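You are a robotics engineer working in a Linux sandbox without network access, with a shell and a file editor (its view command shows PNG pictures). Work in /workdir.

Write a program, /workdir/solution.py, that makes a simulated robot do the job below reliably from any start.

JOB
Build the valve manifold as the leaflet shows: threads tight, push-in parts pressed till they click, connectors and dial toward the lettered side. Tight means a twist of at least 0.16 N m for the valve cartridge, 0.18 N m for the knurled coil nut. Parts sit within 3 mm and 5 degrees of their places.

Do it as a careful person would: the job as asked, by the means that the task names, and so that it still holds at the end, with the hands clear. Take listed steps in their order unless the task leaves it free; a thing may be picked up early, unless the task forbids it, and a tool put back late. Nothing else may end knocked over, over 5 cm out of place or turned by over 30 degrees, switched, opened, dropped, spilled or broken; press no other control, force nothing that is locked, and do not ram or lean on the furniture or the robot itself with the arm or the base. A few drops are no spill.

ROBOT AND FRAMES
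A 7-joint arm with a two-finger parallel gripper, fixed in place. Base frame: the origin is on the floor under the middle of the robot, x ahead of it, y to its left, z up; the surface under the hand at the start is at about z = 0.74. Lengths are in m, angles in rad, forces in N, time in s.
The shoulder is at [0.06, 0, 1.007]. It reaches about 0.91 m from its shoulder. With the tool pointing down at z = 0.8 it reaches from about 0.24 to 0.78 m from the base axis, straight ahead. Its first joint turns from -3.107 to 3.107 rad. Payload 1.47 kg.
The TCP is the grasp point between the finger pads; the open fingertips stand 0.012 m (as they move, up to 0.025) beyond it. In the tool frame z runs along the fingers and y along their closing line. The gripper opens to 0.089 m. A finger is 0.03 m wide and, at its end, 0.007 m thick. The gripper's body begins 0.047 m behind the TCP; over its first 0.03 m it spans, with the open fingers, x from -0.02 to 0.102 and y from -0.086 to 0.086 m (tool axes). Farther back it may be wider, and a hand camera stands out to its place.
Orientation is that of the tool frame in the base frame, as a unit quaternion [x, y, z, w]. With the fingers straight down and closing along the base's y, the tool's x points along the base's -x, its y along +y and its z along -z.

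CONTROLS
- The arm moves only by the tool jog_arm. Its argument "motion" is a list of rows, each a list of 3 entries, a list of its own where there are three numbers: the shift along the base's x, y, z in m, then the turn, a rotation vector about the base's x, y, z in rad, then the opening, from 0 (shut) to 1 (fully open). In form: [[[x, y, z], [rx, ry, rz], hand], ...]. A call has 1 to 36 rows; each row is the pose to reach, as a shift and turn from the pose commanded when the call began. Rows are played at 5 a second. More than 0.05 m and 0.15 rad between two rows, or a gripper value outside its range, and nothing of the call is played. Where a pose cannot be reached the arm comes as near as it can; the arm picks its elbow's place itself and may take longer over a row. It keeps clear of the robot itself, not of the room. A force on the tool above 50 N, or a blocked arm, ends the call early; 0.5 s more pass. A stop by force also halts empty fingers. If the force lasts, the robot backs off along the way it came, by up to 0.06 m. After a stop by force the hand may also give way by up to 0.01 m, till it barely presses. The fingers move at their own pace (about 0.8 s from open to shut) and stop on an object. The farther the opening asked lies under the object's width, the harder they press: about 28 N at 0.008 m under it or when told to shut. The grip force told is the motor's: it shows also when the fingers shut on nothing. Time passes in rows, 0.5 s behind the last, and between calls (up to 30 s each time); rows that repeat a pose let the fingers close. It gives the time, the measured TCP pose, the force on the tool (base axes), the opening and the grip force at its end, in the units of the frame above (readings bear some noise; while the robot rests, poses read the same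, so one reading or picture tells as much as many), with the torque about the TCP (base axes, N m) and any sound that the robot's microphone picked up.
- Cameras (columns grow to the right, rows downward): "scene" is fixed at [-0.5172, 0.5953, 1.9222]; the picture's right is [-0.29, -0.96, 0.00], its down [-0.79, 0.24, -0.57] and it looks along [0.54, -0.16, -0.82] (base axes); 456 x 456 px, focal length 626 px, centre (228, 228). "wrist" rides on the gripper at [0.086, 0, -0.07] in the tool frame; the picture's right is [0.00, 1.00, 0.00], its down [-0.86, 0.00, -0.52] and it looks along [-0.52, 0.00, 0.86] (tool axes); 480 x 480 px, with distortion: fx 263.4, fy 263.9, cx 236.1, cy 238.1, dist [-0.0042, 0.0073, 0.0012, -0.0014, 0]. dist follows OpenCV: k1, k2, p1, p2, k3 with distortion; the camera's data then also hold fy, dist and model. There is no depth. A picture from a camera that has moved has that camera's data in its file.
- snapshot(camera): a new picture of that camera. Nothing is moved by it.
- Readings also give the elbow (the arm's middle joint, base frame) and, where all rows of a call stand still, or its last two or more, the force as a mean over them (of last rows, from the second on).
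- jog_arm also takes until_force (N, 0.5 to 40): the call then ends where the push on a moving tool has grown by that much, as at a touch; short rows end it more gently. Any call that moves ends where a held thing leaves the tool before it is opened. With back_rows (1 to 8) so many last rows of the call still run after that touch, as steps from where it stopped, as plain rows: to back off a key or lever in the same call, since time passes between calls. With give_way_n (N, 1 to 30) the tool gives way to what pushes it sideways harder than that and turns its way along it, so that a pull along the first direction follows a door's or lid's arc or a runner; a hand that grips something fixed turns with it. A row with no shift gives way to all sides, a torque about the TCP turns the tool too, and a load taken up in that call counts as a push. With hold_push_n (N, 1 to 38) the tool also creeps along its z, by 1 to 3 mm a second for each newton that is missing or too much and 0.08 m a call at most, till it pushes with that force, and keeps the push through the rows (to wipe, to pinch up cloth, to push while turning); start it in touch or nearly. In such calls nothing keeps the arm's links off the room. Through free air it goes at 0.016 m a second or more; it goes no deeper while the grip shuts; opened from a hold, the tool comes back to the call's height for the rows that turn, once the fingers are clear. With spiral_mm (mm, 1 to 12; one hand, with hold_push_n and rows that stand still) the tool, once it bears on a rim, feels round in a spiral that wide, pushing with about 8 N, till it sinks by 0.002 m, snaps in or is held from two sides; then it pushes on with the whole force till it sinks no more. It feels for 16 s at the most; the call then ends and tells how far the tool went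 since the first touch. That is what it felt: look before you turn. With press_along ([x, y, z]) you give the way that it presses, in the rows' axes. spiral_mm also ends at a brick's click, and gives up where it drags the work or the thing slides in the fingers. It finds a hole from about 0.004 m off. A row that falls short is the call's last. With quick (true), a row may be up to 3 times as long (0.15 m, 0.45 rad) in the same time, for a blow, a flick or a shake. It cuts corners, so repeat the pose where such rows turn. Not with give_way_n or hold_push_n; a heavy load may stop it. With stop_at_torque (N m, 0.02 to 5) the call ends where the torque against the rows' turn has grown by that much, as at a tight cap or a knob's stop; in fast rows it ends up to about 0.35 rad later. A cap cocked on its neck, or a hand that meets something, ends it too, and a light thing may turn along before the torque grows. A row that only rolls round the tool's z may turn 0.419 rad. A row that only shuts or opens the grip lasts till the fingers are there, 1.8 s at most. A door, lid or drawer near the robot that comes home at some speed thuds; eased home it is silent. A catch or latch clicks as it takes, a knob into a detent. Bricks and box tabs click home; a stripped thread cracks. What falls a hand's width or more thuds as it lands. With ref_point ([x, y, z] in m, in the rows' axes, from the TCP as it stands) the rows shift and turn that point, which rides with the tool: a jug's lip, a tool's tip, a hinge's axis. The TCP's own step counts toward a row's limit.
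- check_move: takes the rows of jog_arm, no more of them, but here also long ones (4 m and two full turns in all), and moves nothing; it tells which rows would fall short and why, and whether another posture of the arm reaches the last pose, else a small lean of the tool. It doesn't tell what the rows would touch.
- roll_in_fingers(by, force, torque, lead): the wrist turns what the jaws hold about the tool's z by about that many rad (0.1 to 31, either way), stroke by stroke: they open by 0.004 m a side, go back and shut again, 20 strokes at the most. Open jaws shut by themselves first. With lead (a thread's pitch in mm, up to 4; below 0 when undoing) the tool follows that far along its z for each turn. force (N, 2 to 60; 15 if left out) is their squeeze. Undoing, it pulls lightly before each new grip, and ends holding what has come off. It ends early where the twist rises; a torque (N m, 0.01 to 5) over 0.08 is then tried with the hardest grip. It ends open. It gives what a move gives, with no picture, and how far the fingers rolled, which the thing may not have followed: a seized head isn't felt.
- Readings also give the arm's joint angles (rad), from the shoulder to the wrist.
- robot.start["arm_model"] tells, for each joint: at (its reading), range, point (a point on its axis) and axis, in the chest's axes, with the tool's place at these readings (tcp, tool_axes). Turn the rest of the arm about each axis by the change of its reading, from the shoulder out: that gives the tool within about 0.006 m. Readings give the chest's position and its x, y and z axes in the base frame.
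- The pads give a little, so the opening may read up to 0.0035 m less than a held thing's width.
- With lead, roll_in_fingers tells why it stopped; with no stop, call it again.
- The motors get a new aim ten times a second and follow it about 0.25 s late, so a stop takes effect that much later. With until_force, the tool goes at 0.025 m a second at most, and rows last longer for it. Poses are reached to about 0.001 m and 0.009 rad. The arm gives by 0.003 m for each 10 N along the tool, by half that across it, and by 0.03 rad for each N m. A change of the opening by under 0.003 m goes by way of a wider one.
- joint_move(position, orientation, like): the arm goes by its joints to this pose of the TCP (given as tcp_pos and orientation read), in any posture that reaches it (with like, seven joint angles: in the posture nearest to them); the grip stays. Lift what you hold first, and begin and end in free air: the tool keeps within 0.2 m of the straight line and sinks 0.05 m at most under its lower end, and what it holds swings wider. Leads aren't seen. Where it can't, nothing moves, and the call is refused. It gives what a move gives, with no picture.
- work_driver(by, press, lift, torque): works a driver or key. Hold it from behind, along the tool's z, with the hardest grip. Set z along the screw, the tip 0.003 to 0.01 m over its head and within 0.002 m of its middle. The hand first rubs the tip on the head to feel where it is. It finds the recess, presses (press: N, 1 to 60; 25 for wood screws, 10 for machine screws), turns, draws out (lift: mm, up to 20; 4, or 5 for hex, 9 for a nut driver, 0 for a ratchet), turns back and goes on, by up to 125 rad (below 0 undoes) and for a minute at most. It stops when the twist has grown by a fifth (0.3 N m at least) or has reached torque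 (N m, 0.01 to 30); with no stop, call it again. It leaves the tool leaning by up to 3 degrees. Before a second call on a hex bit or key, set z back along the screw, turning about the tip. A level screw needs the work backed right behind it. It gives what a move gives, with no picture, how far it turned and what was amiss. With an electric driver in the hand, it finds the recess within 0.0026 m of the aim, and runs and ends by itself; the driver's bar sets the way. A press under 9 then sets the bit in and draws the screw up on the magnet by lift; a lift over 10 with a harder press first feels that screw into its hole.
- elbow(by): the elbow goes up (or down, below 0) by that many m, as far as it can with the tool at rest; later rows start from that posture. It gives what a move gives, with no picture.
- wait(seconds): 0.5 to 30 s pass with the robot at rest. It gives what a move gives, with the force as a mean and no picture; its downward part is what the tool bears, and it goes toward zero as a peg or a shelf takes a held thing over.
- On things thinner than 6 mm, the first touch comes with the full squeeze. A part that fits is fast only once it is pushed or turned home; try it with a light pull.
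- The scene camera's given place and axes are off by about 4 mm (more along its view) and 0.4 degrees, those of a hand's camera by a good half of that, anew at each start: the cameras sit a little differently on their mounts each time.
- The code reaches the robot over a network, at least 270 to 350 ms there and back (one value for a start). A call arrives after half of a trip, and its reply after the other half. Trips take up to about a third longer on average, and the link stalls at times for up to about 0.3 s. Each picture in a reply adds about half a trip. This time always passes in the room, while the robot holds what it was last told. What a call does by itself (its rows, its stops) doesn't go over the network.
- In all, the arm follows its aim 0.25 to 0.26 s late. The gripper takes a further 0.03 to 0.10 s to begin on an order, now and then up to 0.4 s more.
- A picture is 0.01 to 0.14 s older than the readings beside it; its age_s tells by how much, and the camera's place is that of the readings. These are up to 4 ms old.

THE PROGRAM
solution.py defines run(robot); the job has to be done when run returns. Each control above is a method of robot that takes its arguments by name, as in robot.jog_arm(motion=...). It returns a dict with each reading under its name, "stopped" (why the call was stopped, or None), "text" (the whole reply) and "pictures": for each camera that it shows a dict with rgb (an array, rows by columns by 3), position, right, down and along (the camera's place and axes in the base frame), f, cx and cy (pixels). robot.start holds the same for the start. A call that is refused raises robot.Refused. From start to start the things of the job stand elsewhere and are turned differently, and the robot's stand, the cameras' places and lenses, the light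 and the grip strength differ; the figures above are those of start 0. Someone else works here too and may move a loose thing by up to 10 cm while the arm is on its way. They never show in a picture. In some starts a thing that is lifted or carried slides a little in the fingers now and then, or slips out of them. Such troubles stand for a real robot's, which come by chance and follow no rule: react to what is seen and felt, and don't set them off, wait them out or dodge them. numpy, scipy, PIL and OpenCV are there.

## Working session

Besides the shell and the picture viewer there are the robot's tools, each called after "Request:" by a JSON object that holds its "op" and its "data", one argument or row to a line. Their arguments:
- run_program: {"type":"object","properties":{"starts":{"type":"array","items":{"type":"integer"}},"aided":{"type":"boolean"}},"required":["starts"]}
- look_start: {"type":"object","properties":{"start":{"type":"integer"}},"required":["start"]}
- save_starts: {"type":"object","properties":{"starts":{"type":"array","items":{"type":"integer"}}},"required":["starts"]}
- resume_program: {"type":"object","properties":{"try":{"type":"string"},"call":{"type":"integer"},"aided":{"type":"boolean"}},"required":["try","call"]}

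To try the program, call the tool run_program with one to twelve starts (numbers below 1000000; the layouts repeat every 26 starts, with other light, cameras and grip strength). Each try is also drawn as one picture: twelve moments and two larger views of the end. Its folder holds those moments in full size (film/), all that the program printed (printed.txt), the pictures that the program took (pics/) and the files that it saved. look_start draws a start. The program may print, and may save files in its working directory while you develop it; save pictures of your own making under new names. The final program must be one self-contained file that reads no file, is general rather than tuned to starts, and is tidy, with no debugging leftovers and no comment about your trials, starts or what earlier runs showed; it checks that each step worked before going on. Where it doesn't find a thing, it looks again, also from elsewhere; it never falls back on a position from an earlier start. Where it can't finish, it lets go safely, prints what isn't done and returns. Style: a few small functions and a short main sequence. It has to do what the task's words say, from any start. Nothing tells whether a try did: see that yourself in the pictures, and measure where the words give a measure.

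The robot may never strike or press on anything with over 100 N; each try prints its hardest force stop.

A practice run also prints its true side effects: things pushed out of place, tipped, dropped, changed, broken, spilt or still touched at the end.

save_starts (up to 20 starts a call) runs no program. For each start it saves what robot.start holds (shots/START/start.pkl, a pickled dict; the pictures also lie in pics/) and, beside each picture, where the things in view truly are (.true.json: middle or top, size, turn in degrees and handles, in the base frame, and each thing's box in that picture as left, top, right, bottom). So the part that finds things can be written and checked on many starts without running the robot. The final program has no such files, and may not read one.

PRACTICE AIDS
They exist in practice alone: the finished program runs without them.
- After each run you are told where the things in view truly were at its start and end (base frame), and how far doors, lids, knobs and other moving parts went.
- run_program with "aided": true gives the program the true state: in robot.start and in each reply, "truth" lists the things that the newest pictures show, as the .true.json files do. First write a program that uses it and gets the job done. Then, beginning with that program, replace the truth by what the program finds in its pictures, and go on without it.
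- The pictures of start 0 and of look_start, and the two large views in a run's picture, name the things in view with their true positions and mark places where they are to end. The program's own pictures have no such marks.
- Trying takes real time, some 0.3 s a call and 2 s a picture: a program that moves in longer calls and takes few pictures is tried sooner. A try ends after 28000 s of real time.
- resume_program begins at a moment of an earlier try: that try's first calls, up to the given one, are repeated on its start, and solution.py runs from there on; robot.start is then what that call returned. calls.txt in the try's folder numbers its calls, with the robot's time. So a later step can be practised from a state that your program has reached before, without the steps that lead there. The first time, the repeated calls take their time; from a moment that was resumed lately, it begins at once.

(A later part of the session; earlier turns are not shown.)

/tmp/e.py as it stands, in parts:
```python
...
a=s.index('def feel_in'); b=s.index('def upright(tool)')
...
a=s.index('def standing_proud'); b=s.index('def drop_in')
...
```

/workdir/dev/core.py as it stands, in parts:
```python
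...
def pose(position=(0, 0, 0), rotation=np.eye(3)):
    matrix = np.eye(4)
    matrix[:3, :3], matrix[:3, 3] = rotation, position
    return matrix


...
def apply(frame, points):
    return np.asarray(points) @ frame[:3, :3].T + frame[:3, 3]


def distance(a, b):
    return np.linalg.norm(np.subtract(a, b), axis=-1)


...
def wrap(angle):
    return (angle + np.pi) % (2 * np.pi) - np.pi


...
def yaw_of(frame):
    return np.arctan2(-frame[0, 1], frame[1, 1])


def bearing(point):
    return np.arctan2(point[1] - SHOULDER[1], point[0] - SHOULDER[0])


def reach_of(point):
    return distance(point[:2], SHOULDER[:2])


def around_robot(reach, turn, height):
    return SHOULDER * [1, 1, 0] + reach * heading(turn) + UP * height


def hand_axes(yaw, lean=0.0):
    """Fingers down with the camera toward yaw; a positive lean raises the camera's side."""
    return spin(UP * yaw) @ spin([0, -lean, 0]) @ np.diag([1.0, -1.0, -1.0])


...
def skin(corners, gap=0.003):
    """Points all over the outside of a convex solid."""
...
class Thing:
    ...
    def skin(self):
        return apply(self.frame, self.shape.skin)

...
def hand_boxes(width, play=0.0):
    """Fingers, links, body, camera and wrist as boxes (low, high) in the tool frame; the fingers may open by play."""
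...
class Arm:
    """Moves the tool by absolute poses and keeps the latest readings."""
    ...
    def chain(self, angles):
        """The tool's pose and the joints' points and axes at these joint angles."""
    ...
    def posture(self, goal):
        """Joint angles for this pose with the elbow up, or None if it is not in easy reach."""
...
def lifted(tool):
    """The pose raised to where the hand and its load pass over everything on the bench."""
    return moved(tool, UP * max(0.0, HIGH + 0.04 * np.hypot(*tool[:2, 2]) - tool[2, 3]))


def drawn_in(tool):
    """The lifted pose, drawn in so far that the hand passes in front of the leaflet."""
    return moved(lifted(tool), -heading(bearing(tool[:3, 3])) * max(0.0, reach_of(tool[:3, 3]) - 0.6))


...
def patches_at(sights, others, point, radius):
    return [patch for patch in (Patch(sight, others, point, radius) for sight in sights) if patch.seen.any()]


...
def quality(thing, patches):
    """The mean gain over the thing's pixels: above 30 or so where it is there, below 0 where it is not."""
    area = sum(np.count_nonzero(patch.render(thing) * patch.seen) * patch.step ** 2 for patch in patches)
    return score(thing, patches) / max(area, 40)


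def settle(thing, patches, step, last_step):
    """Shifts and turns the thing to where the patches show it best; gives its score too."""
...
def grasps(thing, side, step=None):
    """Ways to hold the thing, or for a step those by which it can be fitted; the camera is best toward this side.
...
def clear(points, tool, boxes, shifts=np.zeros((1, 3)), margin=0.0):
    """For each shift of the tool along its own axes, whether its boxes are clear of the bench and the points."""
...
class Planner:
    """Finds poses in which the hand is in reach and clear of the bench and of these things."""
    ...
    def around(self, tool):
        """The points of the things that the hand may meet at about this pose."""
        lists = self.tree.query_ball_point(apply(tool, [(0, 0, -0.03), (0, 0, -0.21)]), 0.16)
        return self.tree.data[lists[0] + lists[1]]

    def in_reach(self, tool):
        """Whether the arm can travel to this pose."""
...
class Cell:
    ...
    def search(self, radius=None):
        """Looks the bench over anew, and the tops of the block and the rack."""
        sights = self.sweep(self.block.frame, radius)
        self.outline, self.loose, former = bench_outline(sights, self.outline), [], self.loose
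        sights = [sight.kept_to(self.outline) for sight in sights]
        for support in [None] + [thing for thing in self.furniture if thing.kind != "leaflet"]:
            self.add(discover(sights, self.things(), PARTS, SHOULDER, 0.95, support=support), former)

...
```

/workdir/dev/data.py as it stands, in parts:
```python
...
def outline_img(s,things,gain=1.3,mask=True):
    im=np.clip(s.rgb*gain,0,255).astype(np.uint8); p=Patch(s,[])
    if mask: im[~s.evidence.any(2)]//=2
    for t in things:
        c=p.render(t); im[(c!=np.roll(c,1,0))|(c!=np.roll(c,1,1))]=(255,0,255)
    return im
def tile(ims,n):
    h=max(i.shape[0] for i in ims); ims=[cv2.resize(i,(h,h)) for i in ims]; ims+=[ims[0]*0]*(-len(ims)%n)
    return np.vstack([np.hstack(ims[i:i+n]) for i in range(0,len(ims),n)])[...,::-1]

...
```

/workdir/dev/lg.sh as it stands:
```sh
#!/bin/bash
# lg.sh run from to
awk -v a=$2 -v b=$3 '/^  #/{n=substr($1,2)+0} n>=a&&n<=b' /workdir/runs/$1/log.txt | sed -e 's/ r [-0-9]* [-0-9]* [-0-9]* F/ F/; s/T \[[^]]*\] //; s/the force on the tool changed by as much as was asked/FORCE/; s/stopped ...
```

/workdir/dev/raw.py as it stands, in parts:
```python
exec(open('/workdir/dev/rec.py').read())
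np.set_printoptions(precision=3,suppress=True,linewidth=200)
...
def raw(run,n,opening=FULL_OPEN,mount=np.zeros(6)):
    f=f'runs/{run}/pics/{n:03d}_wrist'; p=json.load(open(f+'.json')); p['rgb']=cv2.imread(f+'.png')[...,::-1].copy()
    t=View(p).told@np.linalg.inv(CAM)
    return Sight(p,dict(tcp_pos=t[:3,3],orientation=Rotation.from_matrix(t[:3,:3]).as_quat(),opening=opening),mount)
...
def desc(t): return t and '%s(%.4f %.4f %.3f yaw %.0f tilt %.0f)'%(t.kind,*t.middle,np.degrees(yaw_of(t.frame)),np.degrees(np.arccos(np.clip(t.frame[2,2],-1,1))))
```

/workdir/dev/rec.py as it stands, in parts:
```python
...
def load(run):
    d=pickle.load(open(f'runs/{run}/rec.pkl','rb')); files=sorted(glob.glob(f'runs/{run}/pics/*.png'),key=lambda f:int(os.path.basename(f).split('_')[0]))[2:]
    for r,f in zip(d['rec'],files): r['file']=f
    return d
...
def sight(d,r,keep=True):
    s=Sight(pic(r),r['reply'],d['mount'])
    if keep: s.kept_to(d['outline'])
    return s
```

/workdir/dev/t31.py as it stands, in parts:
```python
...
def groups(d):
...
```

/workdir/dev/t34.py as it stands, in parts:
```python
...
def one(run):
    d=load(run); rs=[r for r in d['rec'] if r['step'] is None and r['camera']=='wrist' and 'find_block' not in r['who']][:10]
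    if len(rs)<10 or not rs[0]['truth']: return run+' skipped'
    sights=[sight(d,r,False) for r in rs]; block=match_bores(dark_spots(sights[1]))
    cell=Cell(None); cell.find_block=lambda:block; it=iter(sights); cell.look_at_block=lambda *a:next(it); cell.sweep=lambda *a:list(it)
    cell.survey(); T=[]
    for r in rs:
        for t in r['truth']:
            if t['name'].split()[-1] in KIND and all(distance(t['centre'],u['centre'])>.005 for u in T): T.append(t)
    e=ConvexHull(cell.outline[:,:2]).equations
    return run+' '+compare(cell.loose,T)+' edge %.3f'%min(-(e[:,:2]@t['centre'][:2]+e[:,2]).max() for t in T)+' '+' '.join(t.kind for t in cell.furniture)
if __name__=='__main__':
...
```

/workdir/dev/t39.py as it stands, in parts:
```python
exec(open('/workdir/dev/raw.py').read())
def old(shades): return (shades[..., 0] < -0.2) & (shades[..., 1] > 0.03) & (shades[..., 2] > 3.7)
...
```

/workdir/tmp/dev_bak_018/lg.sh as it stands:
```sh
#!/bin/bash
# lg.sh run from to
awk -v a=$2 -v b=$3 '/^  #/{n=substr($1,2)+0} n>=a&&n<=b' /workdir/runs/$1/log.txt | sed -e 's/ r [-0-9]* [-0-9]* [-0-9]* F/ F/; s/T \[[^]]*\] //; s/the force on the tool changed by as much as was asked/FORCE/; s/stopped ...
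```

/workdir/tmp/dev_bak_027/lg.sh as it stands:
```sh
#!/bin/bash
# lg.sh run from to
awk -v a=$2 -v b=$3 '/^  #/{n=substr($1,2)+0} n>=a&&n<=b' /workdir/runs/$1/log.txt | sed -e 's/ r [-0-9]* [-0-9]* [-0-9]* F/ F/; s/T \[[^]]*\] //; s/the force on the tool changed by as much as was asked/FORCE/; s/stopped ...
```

```bash
cd /workdir; dev/lg.sh 030_start189 440 512 230; cat dev/rec.py
```

```text
  #440  965.4 go<rise<press_home [0.4383, 0.3396, 0.8295] e -0.8 -0.3 0.3 F [-0.9, -0.6, 0.0] w 0.0336 0.1  
DONE stopper 2 cpu 6.8
FIT coil 5
  #441  966.9 travel [0.4384, 0.3396, 0.9284] e 0.1 0.0 -1.7 F [-0.2, 0.2, -0.5] w 0.0336 0.1  
  #442  970.9 bend<go<swing<travel [0.4301, 0.1717, 0.93] e -0.1 0.3 0.0 F [-0.4, -0.3, 0.0] w 0.0336 0.1  
  #443  972.4 travel [0.4316, 0.1722, 0.8682] e 1.4 0.8 -1.8 F [0.0, 0.5, -0.3] w 0.0336 0.0  
  #444 picture look<look_closely<inspect<find
  #445  974.4 travel [0.4297, 0.1732, 0.9302] e -0.5 1.8 0.2 F [0.3, 0.2, 0.0] w 0.0336 0.0  
  #446  980.7 bend<go<swing<travel [0.4304, 0.1717, 0.9296] e 0.2 0.3 -0.4 F [0.6, 0.6, 1.0] w 0.0336 0.0  
  #447  982.2 travel [0.4305, 0.1702, 0.871] e 0.3 -1.2 1.0 F [-0.4, -0.3, -0.4] w 0.0336 0.1  
  #448 picture look<look_closely<inspect<find
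INSPECT coil(0.4302 0.1714 0.760 yaw 9 tilt 0) 2 -> coil(0.4321 0.1725 0.760 yaw 11 tilt 0) 
PICK coil(0.4321 0.1725 0.760 yaw 11 tilt 0) width 0.038 play 0.006 lean 0.00 to coil(0.4169 0.4284 0.814 yaw -135 tilt 0)
  #449  985.7 grip<pick<fetch [0.4306, 0.1703, 0.8713] e 0.4 -1.1 1.3 F [-0.22, -0.09, 0.17] w 0.0537 0.0  
  #450  987.0 travel [0.4296, 0.1715, 0.9307] e -0.6 0.1 0.7 F [0.4, 0.4, 0.2] w 0.0537 0.0  
  #451  990.5 bend<go<swing<travel [0.4178, 0.1692, 0.9303] e -0.1 -0.4 0.3 F [0.2, 0.0, -0.2] w 0.0537 0.0  
  #452  992.3 travel [0.4182, 0.1706, 0.8436] e 0.3 1.0 -0.5 F [0.0, -0.8, -0.4] w 0.0537 0.2  
  #453 picture look<look_closely<pick<fetch
  #454  996.6 feel_to<pick<fetch [0.4177, 0.1687, 0.783] e 0.9 -0.1 -1.1 F [0.7, 0.4, 0.0] w 0.0537 0.0  
  #455  998.6 grip<close_on<pick [0.4176, 0.1688, 0.7843] e 0.8 0.0 0.2 F [-0.4, -0.12, 2.33] w 0.0379 27.5  
  #456 1000.3 feel_to<pick<fetch [0.4174, 0.1688, 0.7988] e 0.6 0.0 -0.3 F [0.0, -0.3, -2.1] w 0.0379 27.8  
  #457 1001.9 travel [0.4152, 0.17, 0.9306] e -1.6 1.2 0.6 F [0.8, -0.1, -0.4] w 0.0274 0.1  
  #458 1004.2 note<go<through [0.4151, 0.1695, 0.9303] e 0.0 0.0 0.0 F [0.12, 0.0, 0.04] w 0.0 21.9  {'heard': 'thud'}
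TROUBLE the part slipped in the fingers
  #459 1005.2 bend<go<swing<travel [0.4149, 0.1708, 0.9303] e 80.9 -255.5 -58.8 F [-1.4, -0.2, -0.2] w 0.0 22.3 the held thing left the tool 
  #460 1007.7 bend<go<swing<travel [0.3344, 0.4256, 0.9888] e 0.4 -0.7 -0.3 F [-0.6, 0.1, -0.1] w 0.0 22.2  
  #461 1010.1 bend<go<swing<travel [0.0711, 0.5956, 1.0223] e 1.8 -0.9 0.3 F [1.2, 0.1, 0.5] w 0.0 22.0  
  #462 picture look<look_over<sweep<search
  #463 1013.3 travel [0.1792, 0.5789, 1.0204] e -0.6 -1.4 -1.6 F [-0.5, -0.1, 0.3] w 0.0 22.2  
  #464 picture look<look_over<sweep<search
  #465 1015.4 bend<go<swing<travel [0.3034, 0.5026, 1.0223] e -0.9 0.0 0.3 F [0.2, 0.9, 0.0] w 0.0 22.0  
  #466 picture look<look_over<sweep<search
  #467 1018.2 bend<go<swing<travel [0.4205, 0.3862, 1.0222] e -0.2 0.6 0.2 F [-0.5, 0.5, -0.4] w 0.0 22.0  
  #468 picture look<look_over<sweep<search
  #469 1020.5 bend<go<swing<travel [0.5368, 0.2691, 1.0219] e -0.3 0.4 -0.1 F [0.3, -0.1, -0.3] w 0.0 22.3  
  #470 picture look<look_over<sweep<search
  #471 1022.5 bend<go<swing<travel [0.6335, 0.1475, 1.0216] e -0.7 0.7 -0.4 F [0.4, -0.6, -0.1] w 0.0 22.0  
  #472 picture look<look_over<sweep<search
  #473 1025.6 travel [0.6514, 0.0273, 1.0208] e 1.3 -1.7 -1.2 F [0.1, 0.5, 1.4] w 0.0 21.6  
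  #474 picture look<look_over<sweep<search
SEARCH coil(0.7077 0.0617 0.760 yaw -46 tilt 0) gauge(0.0826 0.6504 0.773 yaw -46 tilt 0) connector(0.5563 0.3906 0.757 yaw 134 tilt 0) connector(0.6761 0.2881 0.757 yaw 6 tilt 0) nut(0.5777 0.0588 0.747 yaw 96 tilt 0) nut(0.7389 
FIT coil 5
  #475 1049.1 bend<go<swing<travel [0.6575, 0.0574, 0.9301] e 0.2 0.5 0.1 F [0.3, 0.1, 0.3] w 0.0 21.7  
  #476 1050.6 travel [0.7065, 0.0623, 0.9308] e -1.2 0.6 0.8 F [0.8, -0.6, 0.3] w 0.0 21.9  
  #477 1052.0 travel [0.7076, 0.0635, 0.871] e -0.1 1.8 1.0 F [0.2, -0.3, -0.1] w 0.0 21.9  
  #478 picture look<look_closely<inspect<find
  #479 1053.9 travel [0.7071, 0.0626, 0.9303] e -0.6 0.9 0.3 F [-0.7, -0.7, -0.9] w 0.0 22.2  
  #480 1055.1 travel [0.6567, 0.0585, 0.9298] e -0.6 1.6 -0.2 F [0.3, 0.1, -1.0] w 0.0 21.7  
  #481 1058.0 bend<go<swing<travel [0.6578, 0.0573, 0.9299] e 0.5 0.4 -0.1 F [1.0, 0.2, 0.8] w 0.0 22.5  
  #482 1059.3 travel [0.7074, 0.0622, 0.9304] e -0.3 0.5 0.4 F [1.0, -0.2, 0.9] w 0.0 21.9  
  #483 1060.8 travel [0.7072, 0.0627, 0.87] e -0.5 1.0 0.0 F [-0.3, -0.3, -0.1] w 0.0 21.9  
  #484 picture look<look_closely<inspect<find
INSPECT coil(0.7077 0.0617 0.760 yaw -46 tilt 0) 2 -> coil(0.7063 0.0635 0.760 yaw -47 tilt 0) 
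PICK coil(0.7063 0.0635 0.760 yaw -47 tilt 0) width 0.038 play 0.006 lean 0.00 to coil(0.4169 0.4284 0.814 yaw -135 tilt 0)
  #485 1064.3 grip<pick<fetch [0.7076, 0.0627, 0.8699] e -0.1 1.0 -0.1 F [0.06, -0.07, 0.16] w 0.0539 0.0  
  #486 1065.7 travel [0.7086, 0.0617, 0.9295] e 0.9 0.0 -0.5 F [0.6, 0.5, -0.1] w 0.0539 0.0  
  #487 1067.0 travel [0.6557, 0.0577, 0.9266] e -1.6 0.8 -3.4 F [-0.1, 1.1, -0.4] w 0.0539 0.1  
  #488 1068.5 bend<go<swing<travel [0.6563, 0.07, 0.93] e 0.3 0.6 0.0 F [0.7, -0.8, -0.6] w 0.0539 0.0  
  #489 1069.8 travel [0.695, 0.075, 0.9289] e -1.5 0.9 -1.1 F [0.3, -0.3, -0.5] w 0.0539 0.2  
  #490 1071.6 travel [0.6948, 0.0748, 0.8436] e -1.7 0.7 -0.5 F [-0.3, 0.3, 0.0] w 0.0539 0.2  
  #491 picture look<look_closely<pick<fetch
  #492 1075.8 feel_to<pick<fetch [0.6958, 0.0739, 0.7834] e -0.1 -0.2 -0.7 F [-0.1, -0.2, 0.5] w 0.0539 0.1  
  #493 1077.8 grip<close_on<pick [0.6959, 0.074, 0.7841] e -0.0 -0.1 0.0 F [-0.11, -0.85, 1.21] w 0.0379 28.1  
  #494 1079.5 feel_to<pick<fetch [0.6955, 0.0744, 0.7998] e -0.4 0.3 0.7 F [0.2, 0.2, -2.0] w 0.0379 27.8  
  #495 1081.3 travel [0.6969, 0.0751, 0.9306] e 1.0 1.0 0.6 F [0.0, 0.0, -2.1] w 0.0379 27.4  
  #496 1082.8 travel [0.6561, 0.0698, 0.9308] e 0.1 0.3 0.8 F [-0.6, -0.2, -0.2] w 0.0249 1.3  {'heard': 'thud'}
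  #497 1085.2 note<go<through [0.6561, 0.0698, 0.9296] e 0.0 0.0 0.0 F [0.01, 0.02, 0.02] w 0.0003 20.9  
TROUBLE the part slipped in the fingers
  #498 1086.2 bend<go<swing<travel [0.6561, 0.0688, 0.9295] e 193.2 -377.0 -46.0 F [-0.3, 0.4, 0.8] w 0.0003 21.1 the held thing left the tool 
  #499 1088.8 bend<go<swing<travel [0.4637, 0.4444, 0.9758] e 0.8 -1.4 0.3 F [-0.1, 0.1, 0.1] w 0.0003 20.9  
  #500 1090.7 bend<go<swing<travel [0.0689, 0.595, 1.0229] e -0.4 -1.5 0.9 F [0.0, -0.9, -0.4] w 0.0003 21.2  
  #501 picture look<look_over<sweep<search
  #502 1093.9 travel [0.1786, 0.5798, 1.0211] e -1.2 -0.5 -0.9 F [0.4, -0.4, 0.5] w 0.0003 20.9  
  #503 picture look<look_over<sweep<search
  #504 1096.0 bend<go<swing<travel [0.3036, 0.5026, 1.0215] e -0.7 0.0 -0.5 F [-0.2, -0.7, -0.5] w 0.0003 21.0  
  #505 picture look<look_over<sweep<search
  #506 1098.1 bend<go<swing<travel [0.4205, 0.3853, 1.0229] e -0.2 -0.3 0.9 F [0.8, 1.1, -0.7] w 0.0003 21.2  
  #507 picture look<look_over<sweep<search
  #508 1100.3 bend<go<swing<travel [0.5373, 0.2685, 1.0229] e 0.2 -0.2 0.9 F [-0.2, 0.9, 0.1] w 0.0003 20.9  
  #509 picture look<look_over<sweep<search
  #510 1103.1 bend<go<swing<travel [0.6329, 0.1486, 1.0223] e -1.3 1.8 0.3 F [0.5, -0.3, -0.3] w 0.0003 20.7  
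  #511 picture look<look_over<sweep<search
  #512 1106.2 travel [0.6503, 0.03, 1.0232] e 0.2 1.0 1.2 F [-0.2, -0.2, 0.0] w 0.0003 21.3  
exec(open('/workdir/dev/core.py').read()); exec(open('/workdir/dev/data.py').read())
import sys,types
def load(run):
    d=pickle.load(open(f'runs/{run}/rec.pkl','rb')); files=sorted(glob.glob(f'runs/{run}/pics/*.png'),key=lambda f:int(os.path.basename(f).split('_')[0]))[2:]
    for r,f in zip(d['rec'],files): r['file']=f
    return d
def pic(r): return dict(r['pic'],rgb=cv2.imread(r['file'])[...,::-1].copy())
def sight(d,r,keep=True):
    s=Sight(pic(r),r['reply'],d['mount'])
    if keep: s.kept_to(d['outline'])
    return s
```

```bash
cd /workdir; cat > dev/t40.py <<'EOF'
exec(open('/workdir/dev/rec.py').read())
import re
for f in sorted(glob.glob('runs/*/log.txt')):
    run=f.split('/')[1]; Ls=open(f).read().split('\n')
    try: d=pickle.load(open(f'runs/{run}/rec.pkl','rb')); e=ConvexHull(d['outline'][:,:2]).equations
    except Exception: continue
    for i,l in enumerate(Ls):
        if l.startswith('TROUBLE the part slipped'):
            pk=next((m for m in Ls[i::-1] if m.startswith('PICK')),None)
            if not pk: continue
            kind,px,py=re.match(r'PICK (\w+)\((\S+) (\S+)',pk).groups(); p0=np.array([px,py],float)
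            row=[m for m in Ls[i-3:i] if m.startswith('  #') and '[' in m][-2]
            at=np.array(eval(re.search(r'\[[^]]*\]',row)[0]))
            s=next((m for m in Ls[i:] if m.startswith('SEARCH')),'')
            now=np.array(re.findall(kind+r'\((\S+) (\S+)',s),float).reshape(-1,2)
            before=np.array([x for m in Ls[:i] if m.startswith(('SEARCH','     ','INSPECT')) for x in re.findall(kind+r'\((\S+) (\S+)',m)],float).reshape(-1,2)
            before=before[distance(before,p0)>.01]
            new=[q for q in now if not len(before) or distance(before,q).min()>.006]
            edge=lambda p:-(e[:,:2]@p[:2]+e[:,2]).max()
            print(run,kind,'pick edge %.3f'%edge(p0),'at',at.round(2),'edge %.3f'%edge(at),'moved %.2f'%distance(at[:2],p0),row.split()[2][:18],'-> roll',['%.3f'%distance(q,at[:2]) for q in new])
EOF
python dev/t40.py
```

```text
017_start107 cartridge pick edge 0.096 at [0.52 0.16 0.87] edge 0.264 moved 0.58 jog<go<through<tra -> roll ['0.116', '0.102', '0.169', '0.021']
017_start110 cartridge pick edge 0.074 at [0.46 0.08 0.8 ] edge 0.074 moved 0.00 jog<feel_to<pick<f -> roll ['0.309', '0.310', '0.333', '0.411']
018_start115 cartridge pick edge 0.089 at [0.16 0.4  0.8 ] edge 0.089 moved 0.00 jog<feel_to<pick<f -> roll ['0.001']
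018_start115 cartridge pick edge 0.088 at [0.15 0.4  0.8 ] edge 0.088 moved 0.00 jog<feel_to<pick<f -> roll ['0.069']
018_start115 cartridge pick edge 0.050 at [0.29 0.76 0.79] edge 0.058 moved 0.01 jog<feel_to<pick<f -> roll ['0.065']
019_start115 cartridge pick edge 0.075 at [0.46 0.08 0.78] edge 0.077 moved 0.00 jog<feel_to<pick<m -> roll ['0.015']
019_start115 cartridge pick edge 0.017 at [0.26 0.81 0.78] edge 0.023 moved 0.01 jog<feel_to<pick<m -> roll []
020_start105 gauge pick edge 0.188 at [0.31 0.64 0.93] edge 0.187 moved 0.00 jog<go<through<tra -> roll ['0.039']
020_start105 gauge pick edge 0.235 at [0.6  0.24 0.93] edge 0.233 moved 0.00 jog<go<through<tra -> roll ['0.141']
020_start112 strainer pick edge 0.128 at [0.36 0.44 0.93] edge 0.254 moved 0.20 jog<go<through<tra -> roll ['0.036']
023_start130 bung pick edge 0.158 at [0.17 0.7  0.94] edge 0.160 moved 0.00 jog<go<through<tra -> roll ['0.051']
023_start131 bung pick edge 0.110 at [0.2  0.46 0.93] edge 0.110 moved 0.00 jog<go<through<tra -> roll ['0.050']
027_start147 coil pick edge 0.259 at [0.61 0.23 0.84] edge 0.245 moved 0.03 jog<go<through<tra -> roll ['0.049']
027_start148 coil pick edge 0.139 at [ 0.41 -0.35  0.84] edge 0.151 moved 0.03 jog<go<through<tra -> roll ['0.039']
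027_start149 bung pick edge 0.129 at [ 0.48 -0.34  0.88] edge 0.129 moved 0.00 jog<go<fit -> roll ['0.104']
027_start149 stopper pick edge 0.109 at [ 0.53 -0.11  0.93] edge 0.228 moved 0.27 bend<go<swing<trav -> roll ['0.064']
027_start149 coil pick edge 0.164 at [ 0.5  -0.07  0.89] edge 0.193 moved 0.03 jog<go<through<tra -> roll ['0.059']
030_start182 cartridge pick edge 0.130 at [0.45 0.16 0.95] edge 0.123 moved 0.01 jog<go<through<tra -> roll ['0.004']
030_start189 coil pick edge 0.072 at [0.42 0.17 0.93] edge 0.058 moved 0.02 jog<go<through<tra -> roll []
030_start189 coil pick edge 0.189 at [0.66 0.07 0.93] edge 0.158 moved 0.05 jog<go<through<tra -> roll ['0.019']
```

```bash
cd /workdir; cat > dev/t41.py <<'EOF'
exec(open('/workdir/dev/rec.py').read())
np.set_printoptions(precision=3,suppress=True,linewidth=200)
run='030_start179'; d=load(run); r=next(r for r in d['rec'] if r['n']==321)
class R: start=dict(arm_model=d['model'],**r['reply'])
arm=Arm(R); things=[Thing(k,f) for k,f in r['things']]
part=min(things,key=lambda t:distance(t.middle[:2],(.15,.735))); oth=[t for t in things if t is not part]
for t in oth:
    if distance(t.middle,part.middle)<.3: print(t.kind,t.middle,'gap %.3f'%cKDTree(t.skin()[:,:2]).query(part.middle[:2])[0].min())
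print('reach',reach_of(part.middle), 'bearing',np.degrees(bearing(part.middle)))
P=Planner(arm,oth,0)
for play in (.006,.003):
  for grasp,width,shifts,costs in grasps(part,bearing(part.middle)):
    if not len(shifts): continue
    free=clear(np.vstack([part.skin(),P.around(grasp)]),grasp,hand_boxes(width+.003,play),shifts,.6*play)
    if free.any():
        t=grasp@pose(shifts[free][costs[free].argmin()]); st=[t,lifted(t),drawn_in(t)]; ps=[arm.posture(s) for s in st]
        print(play,'w',width,'yaw %.0f lean %.2f'%(np.degrees(wrap(yaw_of(grasp)+np.pi-bearing(part.middle))),np.arcsin(grasp[2,0])),P.in_reach(t),[p is not None for p in ps],'%.3f'%reach_of(apply(st[2],(0,0,-.25))))
cv2.imwrite('tmp/a.png',tile([outline_img(sight(d,q,False),things) for q in d['rec'] if q['n'] in (315,321)],2))
EOF
python dev/t41.py | head -70
```

```text
Traceback (most recent call last):
  File "/workdir/dev/t41.py", line 8, in <module>
    if distance(t.middle,part.middle)<.3: print(t.kind,t.middle,'gap %.3f'%cKDTree(t.skin()[:,:2]).query(part.middle[:2])[0].min())
                                                                           ^^^^^^^^^^^^^^^^^^^^^^^^^^^^^^^^^^^^^^^^^^^^^^^^^^^^^
AttributeError: 'float' object has no attribute 'min'
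```

```bash
cd /workdir; sed -i 's/\[0\]\.min())$/[0])/' dev/t41.py; python dev/t41.py | head -70
```

```text
rack [0.182 0.6   0.752] gap 0.011
stopper [0.022 0.675 0.751] gap 0.131
gauge [0.35  0.619 0.773] gap 0.207
reach 0.7400787251733749 bearing 83.02301550910222
0.006 w 0.0188 yaw -42 lean -0.20 False [False, False, True] 0.638
0.006 w 0.0188 yaw -42 lean -0.44 False [False, False, True] 0.684
0.006 w 0.0188 yaw -42 lean -0.52 False [False, False, False] 0.698
0.006 w 0.0188 yaw -27 lean -0.52 False [False, False, False] 0.713
0.006 w 0.0188 yaw 138 lean 0.20 False [False, False, True] 0.638
0.006 w 0.0188 yaw 138 lean 0.40 False [False, False, True] 0.676
0.006 w 0.0188 yaw 138 lean 0.80 False [False, False, False] 0.744
0.006 w 0.0188 yaw 138 lean 0.97 False [False, False, False] 0.767
0.006 w 0.0188 yaw 138 lean 1.05 False [False, False, False] 0.776
0.006 w 0.0188 yaw 138 lean 1.13 False [False, False, False] 0.784
0.006 w 0.0188 yaw 153 lean 0.97 False [False, False, False] 0.790
0.006 w 0.0188 yaw 153 lean 1.05 False [False, False, False] 0.800
0.006 w 0.0188 yaw 153 lean 1.13 False [False, False, False] 0.809
0.003 w 0.0188 yaw -42 lean 0.00 False [False, False, True] 0.600
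0.003 w 0.0188 yaw -42 lean -0.20 False [False, False, True] 0.638
0.003 w 0.0188 yaw -42 lean -0.44 False [False, False, True] 0.684
0.003 w 0.0188 yaw -42 lean -0.52 False [False, False, False] 0.698
0.003 w 0.0188 yaw -42 lean -0.60 False [False, False, False] 0.712
0.003 w 0.0188 yaw -27 lean 0.00 False [False, False, True] 0.600
0.003 w 0.0188 yaw -27 lean -0.20 False [False, False, True] 0.645
0.003 w 0.0188 yaw -27 lean -0.44 False [False, False, False] 0.697
0.003 w 0.0188 yaw -27 lean -0.52 False [False, False, False] 0.713
0.003 w 0.0188 yaw 138 lean 0.00 False [False, False, True] 0.600
0.003 w 0.0188 yaw 138 lean 0.20 False [False, False, True] 0.638
0.003 w 0.0188 yaw 138 lean 0.40 False [False, False, True] 0.676
0.003 w 0.0188 yaw 138 lean 0.60 False [False, False, False] 0.712
0.003 w 0.0188 yaw 138 lean 0.80 False [False, False, False] 0.744
0.003 w 0.0188 yaw 138 lean 0.97 False [False, False, False] 0.767
0.003 w 0.0188 yaw 138 lean 1.05 False [False, False, False] 0.776
0.003 w 0.0188 yaw 138 lean 1.13 False [False, False, False] 0.784
0.003 w 0.0188 yaw 153 lean 0.00 False [False, False, True] 0.600
0.003 w 0.0188 yaw 153 lean 0.20 False [False, False, True] 0.645
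0.003 w 0.0188 yaw 153 lean 0.40 False [False, False, True] 0.688
0.003 w 0.0188 yaw 153 lean 0.97 False [False, False, False] 0.790
0.003 w 0.0188 yaw 153 lean 1.05 False [False, False, False] 0.800
0.003 w 0.0188 yaw 153 lean 1.13 False [False, False, False] 0.809
```

```bash
cd /workdir; cat >> dev/t41.py <<'EOF'
print('-----')
print(np.array(arm.model['range']))
def free_posture(goal):
    wrist=apply(goal,(0,0,-.247)); toward=bearing(wrist)
    angles=np.array([toward,.4,0,1.8,0,.9,wrap(toward-yaw_of(goal)+np.pi)]); free=[0,1,3,4,5,6]
    for _ in range(60):
        tool,points,axes=arm.chain(angles)
        error=np.r_[goal[:3,3]-tool[:3,3],cv2.Rodrigues(goal[:3,:3]@tool[:3,:3].T)[0].ravel()]
        if np.abs(error).max()<1e-3: return angles
        J=np.vstack([np.cross(axes,tool[:3,3]-points).T,axes.T])[:,free]
        step=np.linalg.solve(J.T@J+1e-4*np.eye(6),J.T@error); angles[free]+=step*min(1,.4/np.abs(step).max())
for r in (.70,.72,.73,.735,.74,.745,.75,.76):
    for z in (.765,.93):
        print(r,z,free_posture(pose(around_robot(r,1.4,z),hand_axes(1.4-.6))))
EOF
python dev/t41.py | sed -n '/-----/,$p'; grep -h -A3 "^PICK" runs/0[23]*/log.txt | grep "^PICK" | python -c "
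import sys,re,numpy as np
R=[]
for l in sys.stdin:
    m=re.match(r'PICK (\w+)\((\S+) (\S+).*lean (\S+)',l); R.append((round(float(np.hypot(float(m[2])-.06,float(m[3]))),3),m[1],m[4]))
print(sorted(R)[::-1][:60])"
```

```text
-----
[[-3.054  3.054]
 [-2.025  2.059]
 [-3.054  3.054]
 [-0.052  3.159]
 [-3.054  3.054]
 [-1.658  3.107]
 [-3.054  3.054]]
0.7 0.765 [ 1.4    1.077  0.     0.968 -0.     1.096  0.6  ]
0.7 0.93 [ 1.4    1.03   0.     0.58  -0.     1.532  0.6  ]
0.72 0.765 [ 1.4    1.24   0.     0.67  -0.     1.232  0.6  ]
0.72 0.93 None
0.73 0.765 None
0.73 0.93 None
0.735 0.765 None
0.735 0.93 None
0.74 0.765 None
0.74 0.93 None
0.745 0.765 None
0.745 0.93 None
0.75 0.765 None
0.75 0.93 None
0.76 0.765 None
0.76 0.93 None
[(0.842, 'connector', '0.80'), (0.842, 'connector', '0.80'), (0.839, 'cartridge', '0.60'), (0.839, 'cartridge', '0.60'), (0.839, 'cartridge', '0.60'), (0.805, 'cartridge', '0.40'), (0.803, 'cartridge', '0.40'), (0.791, 'cartridge', '0.40'), (0.787, 'stopper', '0.40'), (0.779, 'cartridge', '0.40'), (0.774, 'stopper', '0.40'), (0.774, 'cartridge', '0.40'), (0.77, 'connector', '-0.44'), (0.77, 'cartridge', '0.40'), (0.769, 'cartridge', '0.40'), (0.768, 'stopper', '0.40'), (0.767, 'coil', '0.60'), (0.761, 'poppet', '0.40'), (0.758, 'stopper', '0.40'), (0.756, 'nut', '0.40'), (0.754, 'nut', '0.20'), (0.745, 'poppet', '0.20'), (0.745, 'poppet', '0.20'), (0.745, 'poppet', '0.20'), (0.745, 'coil', '0.40'), (0.739, 'bung', '-0.44'), (0.738, 'strainer', '0.20'), (0.738, 'stopper', '0.20'), (0.737, 'cartridge', '0.20'), (0.734, 'bung', '0.20'), (0.733, 'cartridge', '0.20'), (0.729, 'coil', '0.20'), (0.728, 'cartridge', '0.20'), (0.723, 'stopper', '0.20'), (0.723, 'poppet', '0.20'), (0.723, 'gauge', '0.20'), (0.722, 'stopper', '0.20'), (0.722, 'stopper', '0.20'),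 (0.721, 'bung', '0.20'), (0.717, 'bung', '0.20'), (0.716, 'bung', '0.20'), (0.715, 'cartridge', '0.20'), (0.715, 'bung', '0.20'), (0.714, 'stopper', '0.20'), (0.71, 'cartridge', '0.20'), (0.709, 'stopper', '0.20'), (0.709, 'cartridge', '0.20'), (0.709, 'cartridge', '0.20'), (0.708, 'poppet', '0.97'), (0.707, 'strainer', '0.20'), (0.707, 'stopper', '0.40'), (0.704, 'coil', '0.00'), (0.703, 'cartridge', '0.00'), (0.702, 'gauge', '-0.44'), (0.702, 'cartridge', '0.00'), (0.701, 'poppet', '0.00'), (0.7, 'gauge', '0.00'), (0.699, 'poppet', '0.00'), (0.699, 'coil', '0.80'), (0.696, 'stopper', '0.00')]
```

View /workdir/tmp/a.png

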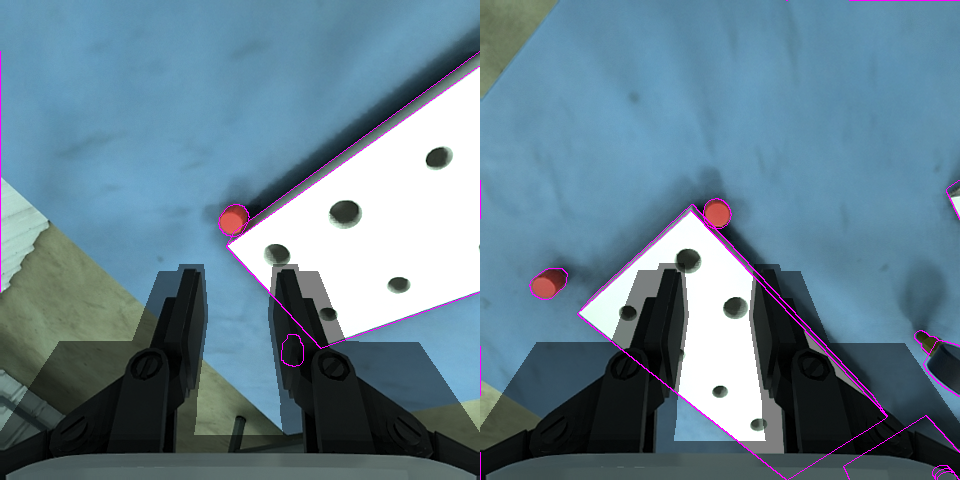

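```bash
cd /workdir; grep "^PICK stopper\|^DRAG\|^SURVEY\|^TROUBLE" runs/028_start153/log.txt | cut -c1-220; grep -l "^DRAG" runs/*/log.txt; cat dev/e12.py; cat dev/e13.py; cat dev/data.py | head -50; ls shots | tr '\n' ' '
```

```text
SURVEY cpu 40 [-1.2  0.2 -3.1  2.2  2.6 -0.5] block(0.4280 0.3999 0.761 yaw -45 tilt 0) leaflet(0.5397 0.6533 0.876 yaw -50 tilt 0) rack(0.1823 0.6014 0.752 yaw 134 tilt 0)
TROUBLE TEST DROP
TROUBLE TEST DROP
TROUBLE the thread of the nut does not take
runs/019_start115/log.txt
runs/023_start130/log.txt
runs/023_start131/log.txt
runs/023_start132/log.txt
runs/023_start133/log.txt
runs/023_start146/log.txt
runs/026_start143/log.txt
runs/027_start148/log.txt
runs/030_start179/log.txt
RNG=np.random.default_rng(int(time.time())); DROPPED=set()
@wrapped(G,'fetch')
def w_fetch(old,cell,step,seats):
    old(cell,step,seats); key=STATE['step']; arm=cell.arm
    if key not in DROPPED and key[0] in DROP_KINDS:
        DROPPED.add(key); p=arm.aim[:3,3].copy()
        arm.go(pose([*p[:2],0.88],arm.aim[:3,:3]))
        axis=heading(bearing(p)+np.pi/2+RNG.uniform(-.5,.5))
        arm.jog(pose([*p[:2],0.88],spin(-axis*RNG.uniform(.3,.8))@arm.aim[:3,:3]),rest=1)
        arm.grip(0.06); arm.robot.wait(seconds=2); STATE['n']+=1
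        arm.jog(pose([*p[:2],0.93],upright(arm.aim)))
        raise Trouble('TEST DROP')
DROP_KINDS=('strainer','poppet','bung','stopper','coil','nut','connector','gauge','cartridge')
@wrapped(G,'persist')
def w_persist(old,cell,action,*a):
    r=old(cell,action,*a)
    if not r: print('GAVE UP',a and (a[0].kind,a[1]))
    return r or action is not Cell.survey
@wrapped(G,'put_down')
def w_put2(old,cell,frame):
    return old(cell,frame)
DROP_KINDS=('strainer','coil')
def run(robot):
    cell=Cell(Arm(robot)); S={s.kind:s for s in STEPS}
    persist(cell,Cell.survey); cell.search(0.3)
    for k,b in (('strainer',5),('cartridge',5),('coil',5),('nut',5)):
        if k=='nut': cell.loose=[t.turned_over() if t.kind=='nut' else t for t in cell.loose]
        persist(cell,fit,S[k],b)
    withdraw(cell)
wrapped(G,'run')(lambda old,robot:(old(robot),pickle.dump(dict(rec=REC,mount=STATE['cell'].mount,outline=STATE['cell'].outline,model=robot.start['arm_model']),open('rec.pkl','wb'))))
import glob,json,pickle,os
KIND={'strainer':'strainer','coil':'coil','poppet':'poppet','cartridge':'cartridge','nut':'nut','connector':'connector','bung':'bung','stopper':'stopper','gauge':'gauge'}
def true_thing(t):
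    k=KIND.get(t['name'].split()[-1])
    if k is None or t['tilt']>3: return None
    off=-90 if k in('coil','connector','gauge') else 0
    return resting(k,np.eye(3),*t['centre'][:2],np.radians(t['yaw']+off))
def load_set(f):
    d=pickle.load(open(f,'rb'))
    cal=[View(r['pictures']['wrist']) for t,r,_ in d['views'] if t=='cal']
    block,mount,e=calibrate(cal,match_bores(dark_spots(cal[1])))
    return d,block,mount
def outline_img(s,things,gain=1.3,mask=True):
    im=np.clip(s.rgb*gain,0,255).astype(np.uint8); p=Patch(s,[])
    if mask: im[~s.evidence.any(2)]//=2
    for t in things:
        c=p.render(t); im[(c!=np.roll(c,1,0))|(c!=np.roll(c,1,1))]=(255,0,255)
    return im
def tile(ims,n):
    h=max(i.shape[0] for i in ims); ims=[cv2.resize(i,(h,h)) for i in ims]; ims+=[ims[0]*0]*(-len(ims)%n)
    return np.vstack([np.hstack(ims[i:i+n]) for i in range(0,len(ims),n)])[...,::-1]

def all_truth(d):
    T=[]
    for tr in [d['start']['truth']]+[r['truth'] for _,r,_ in d['views']]:
        for t in tr:
            if t['name'].split()[-1] in KIND and all(distance(t['centre'],u['centre'])>.005 for u in T): T.append(t)
    return T
def compare(F,T,quals=None):
    left=list(F); errs=[]; msg=[]
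    for t in T:
        k=t['name'].split()[-1]; c=[f for f in left if distance(f.middle[:2],t['centre'][:2])<.012]
        if not c: msg.append(f"MISS {k} {t['centre']}"); continue
        f=min(c,key=lambda f:distance(f.middle,t['centre'])); left.remove(f); tilt=np.degrees(np.arccos(np.clip(f.frame[2,2],-1,1)))
        if f.kind!=k or abs(tilt-t['tilt'])>10: msg.append(f"WRONG {k}/{t['tilt']} as {f.kind}/{tilt:.0f}"); continue
        errs.append(1000*distance(f.middle[:2],t['centre'][:2])); th=true_thing(t)
        if th and k in('coil','connector','gauge','cartridge'):
            m=dict(coil=360,gauge=360,connector=180,cartridge=60)[k]; e=(np.degrees(yaw_of(f.frame)-yaw_of(th.frame))+m/2)%m-m/2
            if abs(e)>(4 if m>60 else 10): msg.append(f'yaw {k} {e:.0f}')
        if errs[-1]>2: msg.append(f'off {k} {errs[-1]:.1f}')
    msg+=[f'EXTRA {f.kind} {f.middle.round(3)} up={f.upright}' for f in left]
    return f'n={len(F)}/{len(T)} err {np.mean(errs):.1f} max {np.max(errs):.1f} '+'; '.join(msg)
0 1 10 11 12 13 14 15 16 17 18 19 2 20 21 22 23 24 25 26 27 28 29 3 30 31 32 33 34 35 36 37 38 39 4 5 6 7 8 9 
```

```bash
cd /workdir; for a in "184 288 294" "189 303 309" "182 458 464" "198 738 743"; do set -- $a; dev/lg.sh 030_start$1 $2 $3 200; grep -A40 "^TROUBLE the part \(does not come\|is no\)" runs/030_start$1/log.txt | grep "^INSPECT\|^PICK" | cut -c1-200 | head -3; echo; done
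```

```text
  #288  722.1 travel [0.6206, 0.1857, 0.9276] e -1.2 -1.3 -2.4 F [-0.5, -0.1, -0.5] w 0.0288 0.0  {'hardest press of base, trunk or arm so far': '53 N'}
  #289  723.8 bend<go<swing<travel [0.6201, 0.1871, 0.9305] e -0.1 -0.1 0.5 F [-0.6, -0.4, -0.3] w 0.0288 0.0  {'hardest press of base, trunk or arm so far': '53 N'}
  #290  725.4 travel [0.6208, 0.1882, 0.8357] e 0.6 1.0 -0.3 F [-0.2, 0.6, 0.1] w 0.0288 0.0  {'hardest press of base, trunk or arm so far': '53 N'}
  #291 picture look<look_closely<pick<fetch
  #292  729.7 feel_to<pick<fetch [0.6198, 0.1872, 0.7768] e -0.4 0.0 0.8 F [-0.5, 0.4, 0.2] w 0.0288 0.1  {'hardest press of base, trunk or arm so far': '53 N'}
  #293  731.1 grip<close_on<pick [0.6199, 0.1872, 0.777] e -0.3 0.0 1.0 F [0.12, 0.11, -0.22] w 0.0 22.3  {'hardest press of base, trunk or arm so far': '53 N'}
  #294  732.5 grip<pick<fetch [0.6199, 0.1872, 0.777] e -0.3 0.0 1.0 F [-0.02, -0.14, 0.13] w 0.029 0.1  {'hardest press of base, trunk or arm so far': '53 N'}
TROUBLE the part does not come with the fingers
INSPECT poppet(0.6241 0.2348 0.751 yaw 55 tilt 0) 2 -> poppet(0.6228 0.2360 0.751 yaw 74 tilt 0) 
PICK poppet(0.6228 0.2360 0.751 yaw 74 tilt 0) width 0.0136 play 0.006 lean 0.00 to poppet(0.4513 -0.0149 0.784 yaw 30 tilt 0)

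  #303  704.4 bend<go<swing<travel [0.4595, 0.4472, 0.9302] e -0.0 -0.4 0.2 F [-0.1, 0.0, -0.4] w 0.034 0.2  
  #304  705.4 travel [0.4805, 0.4714, 0.9307] e -0.0 0.2 0.7 F [-0.3, 0.2, 0.0] w 0.034 0.0  
  #305  707.0 travel [0.4809, 0.4709, 0.8362] e 0.4 -0.3 -0.3 F [-0.1, -0.6, 0.3] w 0.034 0.0  
  #306 picture look<look_closely<pick<fetch
  #307  711.2 feel_to<pick<fetch [0.4808, 0.4708, 0.7753] e 0.3 -0.2 -1.2 F [-0.3, -0.7, -0.7] w 0.034 0.1  
  #308  712.8 grip<close_on<pick [0.4807, 0.4707, 0.7752] e 0.2 -0.3 -1.3 F [0.19, 0.12, -0.28] w 0.0003 22.1  
  #309  714.2 grip<pick<fetch [0.4807, 0.4707, 0.7752] e 0.2 -0.3 -1.3 F [0.03, 0.05, 0.09] w 0.034 0.1  
TROUBLE the part does not come with the fingers
INSPECT stopper(0.4751 0.5588 0.751 yaw 25 tilt 0) 2 -> stopper(0.4752 0.5590 0.751 yaw 19 tilt 0) 
PICK stopper(0.4752 0.5590 0.751 yaw 19 tilt 0) width 0.0188 play 0.006 lean 0.00 to stopper(0.3735 0.4049 0.784 yaw 15 tilt 0)

  #458 1024.2 travel [0.0716, 0.5148, 0.9302] e 0.6 -0.1 0.2 F [0.3, 0.1, -0.7] w 0.0335 0.1  
  #459 1028.3 bend<go<swing<travel [0.0706, 0.5152, 0.9304] e -0.0 0.6 0.4 F [-0.4, -0.4, 0.3] w 0.0335 0.0  
  #460 1030.0 travel [0.072, 0.5143, 0.8357] e 1.4 -0.3 -0.8 F [0.1, 0.6, 0.1] w 0.0335 0.0  
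  #461 picture look<look_closely<pick<fetch
  #462 1034.2 feel_to<pick<fetch [0.0707, 0.5149, 0.7764] e 0.1 0.3 -0.1 F [-0.1, 0.0, -0.5] w 0.0335 0.1  
  #463 1035.7 grip<close_on<pick [0.0709, 0.5154, 0.7768] e 0.3 0.8 0.3 F [0.11, -0.11, -0.14] w 0.0 22.5  
  #464 1037.1 grip<pick<fetch [0.071, 0.5154, 0.7768] e 0.4 0.8 0.3 F [0.03, -0.2, -0.05] w 0.0342 0.0  
TROUBLE the part does not come with the fingers
INSPECT stopper(0.0546 0.4487 0.751 yaw 65 tilt 0) 2 -> stopper(0.0546 0.4489 0.751 yaw 0 tilt 0) 
PICK stopper(0.0546 0.4489 0.751 yaw 0 tilt 0) width 0.0188 play 0.006 lean 0.00 to stopper(0.2648 0.4439 0.784 yaw -30 tilt 0)

  #738 picture look<look_closely<inspect<find
INSPECT gauge(0.3295 0.3621 0.773 yaw -123 tilt 0) 2 -> gauge(0.3308 0.3616 0.773 yaw -125 tilt 0) 
PICK gauge(0.3308 0.3616 0.773 yaw -125 tilt 0) width 0.042 play 0.006 lean 0.00 to gauge(0.5734 0.4352 0.803 yaw -135 tilt 0)
  #739 1815.1 grip<pick<fetch [0.3302, 0.3619, 0.8825] e 0.7 -0.2 -0.5 F [-0.05, 0.18, 0.11] w 0.0571 0.0  
  #740 1816.4 travel [0.3292, 0.3618, 0.9294] e -0.3 -0.3 -0.6 F [0.5, 0.1, 0.4] w 0.0571 0.0  
  #741 1820.3 bend<go<swing<travel [0.3311, 0.3621, 0.9295] e 0.3 0.5 -0.5 F [-0.4, 0.0, 0.1] w 0.0571 0.1  
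  #742 1822.0 travel [0.3317, 0.3632, 0.8572] e 0.9 1.6 -0.5 F [0.9, -0.1, -0.6] w 0.0571 0.1  
  #743 picture look<look_closely<pick<fetch
TROUBLE the part is no longer where it was
INSPECT gauge(0.3293 0.3609 0.773 yaw -135 tilt 0) 2 -> gauge(0.3313 0.3615 0.773 yaw -125 tilt 0) 
PICK gauge(0.3313 0.3615 0.773 yaw -125 tilt 0) width 0.042 play 0.006 lean 0.00 to gauge(0.5734 0.4352 0.803 yaw -135 tilt 0)
```

```bash
cd /workdir; grep -c "hardest press" runs/*/log.txt | grep -v ":0"; n=$(grep -m1 "hardest press" runs/030_start184/log.txt | awk '{print substr($1,2)}'); echo $n; dev/lg.sh 030_start184 $((n-12)) $((n+6)) 260; grep "SURVEY" runs/030_start184/log.txt
```

```text
runs/023_start132/log.txt:534
runs/030_start184/log.txt:507
180
  #168  424.0 travel [0.5598, -0.1986, 0.9297] e -0.2 1.4 -0.3 F [0.3, 0.3, -0.5] w 0.0454 0.0  
  #169  426.6 bend<go<swing<travel [0.5595, -0.2065, 0.9528] e 0.4 0.1 0.2 F [-0.9, 0.7, -0.3] w 0.0454 0.0  
  #170  428.4 travel [0.5596, -0.2063, 0.8294] e 0.5 0.3 -1.5 F [-0.8, -0.6, 0.7] w 0.0454 0.0  
  #171 picture look<look_closely<pick<make_ready
  #172  432.7 feel_to<pick<make_ready [0.5583, -0.2057, 0.7719] e -0.6 0.9 1.0 F [0.4, 0.2, 0.0] w 0.0454 0.2  
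  #173  434.1 grip<close_on<pick [0.5583, -0.2056, 0.7721] e -0.6 1.0 1.2 F [0.23, 0.14, 0.15] w 0.0301 27.9  
  #174  435.8 feel_to<pick<make_ready [0.5589, -0.2056, 0.7864] e 0.0 1.0 0.5 F [0.3, -0.4, -1.9] w 0.0301 27.9  
PUT cartridge(0.6000 -0.2600 0.778 yaw 64 tilt 0)
  #175  437.6 travel [0.5594, -0.2065, 0.9529] e 0.5 0.1 0.3 F [-0.2, -0.6, -2.2] w 0.0301 28.1  
  #176  439.3 bend<go<swing<travel [0.614, -0.1795, 0.9447] e 0.3 -0.1 0.4 F [0.1, -0.8, -0.8] w 0.0301 27.9  
  #177  441.0 bend<go<swing<travel [0.6327, -0.1933, 0.9549] e 0.0 -0.5 -0.4 F [0.6, 0.0, -1.2] w 0.0301 27.8  
  #178  442.9 bend<go<swing<travel [0.5824, -0.2519, 0.9659] e -0.1 -0.3 -0.2 F [1.0, 0.2, -1.3] w 0.0301 27.6  
  #179  444.8 travel [0.5827, -0.2507, 0.8285] e 0.2 0.9 -0.3 F [0.5, 0.1, -1.2] w 0.0301 27.8  
  #180  449.1 feel_to<put_down<make_ready [0.5857, -0.2551, 0.7951] e 3.2 -3.5 27.3 F [-0.5, -0.2, -1.4] w 0.0301 27.7 row 13: the arm was blocked (hand on something outside) {'the wrist leant on something, up to 54 N': '', 'hardest press of base, trunk or arm
  #181  450.3 grip<put_down<make_ready [0.5858, -0.2551, 0.795] e 0.1 0.0 -0.1 F [0.05, -0.07, -0.16] w 0.0448 0.1  {'hardest press of base, trunk or arm so far': '53 N'}
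  #182  451.9 go<rise<put_down [0.5864, -0.255, 0.8554] e 0.7 0.1 0.3 F [-1.4, 0.5, 0.0] w 0.0448 0.1  {'hardest press of base, trunk or arm so far': '53 N'}
  #183  453.5 travel [0.585, -0.2569, 0.9649] e -1.4 -1.9 -1.5 F [0.4, -0.5, 0.5] w 0.0448 0.0  {'hardest press of base, trunk or arm so far': '53 N'}
  #184  455.5 bend<go<swing<travel [0.632, -0.2801, 0.9582] e 0.4 0.3 0.6 F [-0.4, 0.1, -0.1] w 0.0448 0.2  {'hardest press of base, trunk or arm so far': '53 N'}
  #185  457.2 bend<go<swing<travel [0.6343, -0.2801, 0.9451] e -0.4 0.3 0.3 F [0.0, -0.4, 0.4] w 0.0448 0.1  {'hardest press of base, trunk or arm so far': '53 N'}
  #186  458.8 bend<go<swing<travel [0.5994, -0.2602, 0.9293] e -0.6 -0.2 -0.7 F [-0.7, 0.3, -0.7] w 0.0448 0.1  {'hardest press of base, trunk or arm so far': '53 N'}
SURVEY cpu 36 [ 0.4  1.5  0.7 -2.5  0.2 -1.3] block(0.4854 0.0309 0.761 yaw -90 tilt 0) leaflet(0.7751 0.0678 0.876 yaw -87 tilt 0) rack(0.4554 0.3265 0.752 yaw 90 tilt 0)
```

```bash
cd /workdir; cat > dev/t42.py <<'EOF'
exec(open('/workdir/dev/raw.py').read())
run='030_start198'; d=load(run); R={r['n']:r for r in d['rec']}
r=R[743]; things=[Thing(k,f) for k,f in r['things']]; g=next(t for t in things if t.kind=='gauge'); oth=[t for t in things if t is not g]
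print(desc(g)); ims=[]
for n in [k for k in R if 730<k<=743]:
    s=sight(d,R[n]); P=patches_at([s],oth,g.middle,g.shape.radius+.004); t=settle(g,P,.002,.0002)[1]
    print(n,desc(t),quality(g,P),quality(t,P),distance(t.middle,g.middle)); ims.append(outline_img(s,oth+[t]))
cv2.imwrite('tmp/a.png',tile(ims,3))
EOF
python dev/t42.py
```

```text
gauge(0.3308 0.3616 0.773 yaw -125 tilt 0)
734 gauge(0.3324 0.3605 0.773 yaw -124 tilt 0) 65.01443220660843 67.20487993803253 0.001999999999999973
738 gauge(0.3306 0.3618 0.773 yaw -125 tilt 0) 69.43398090220613 69.66061406404754 0.00024999999999998526
743 gauge(0.3279 0.3584 0.773 yaw -116 tilt 0) 22.170914542728635 36.1985294117647 0.004357126298143958
```

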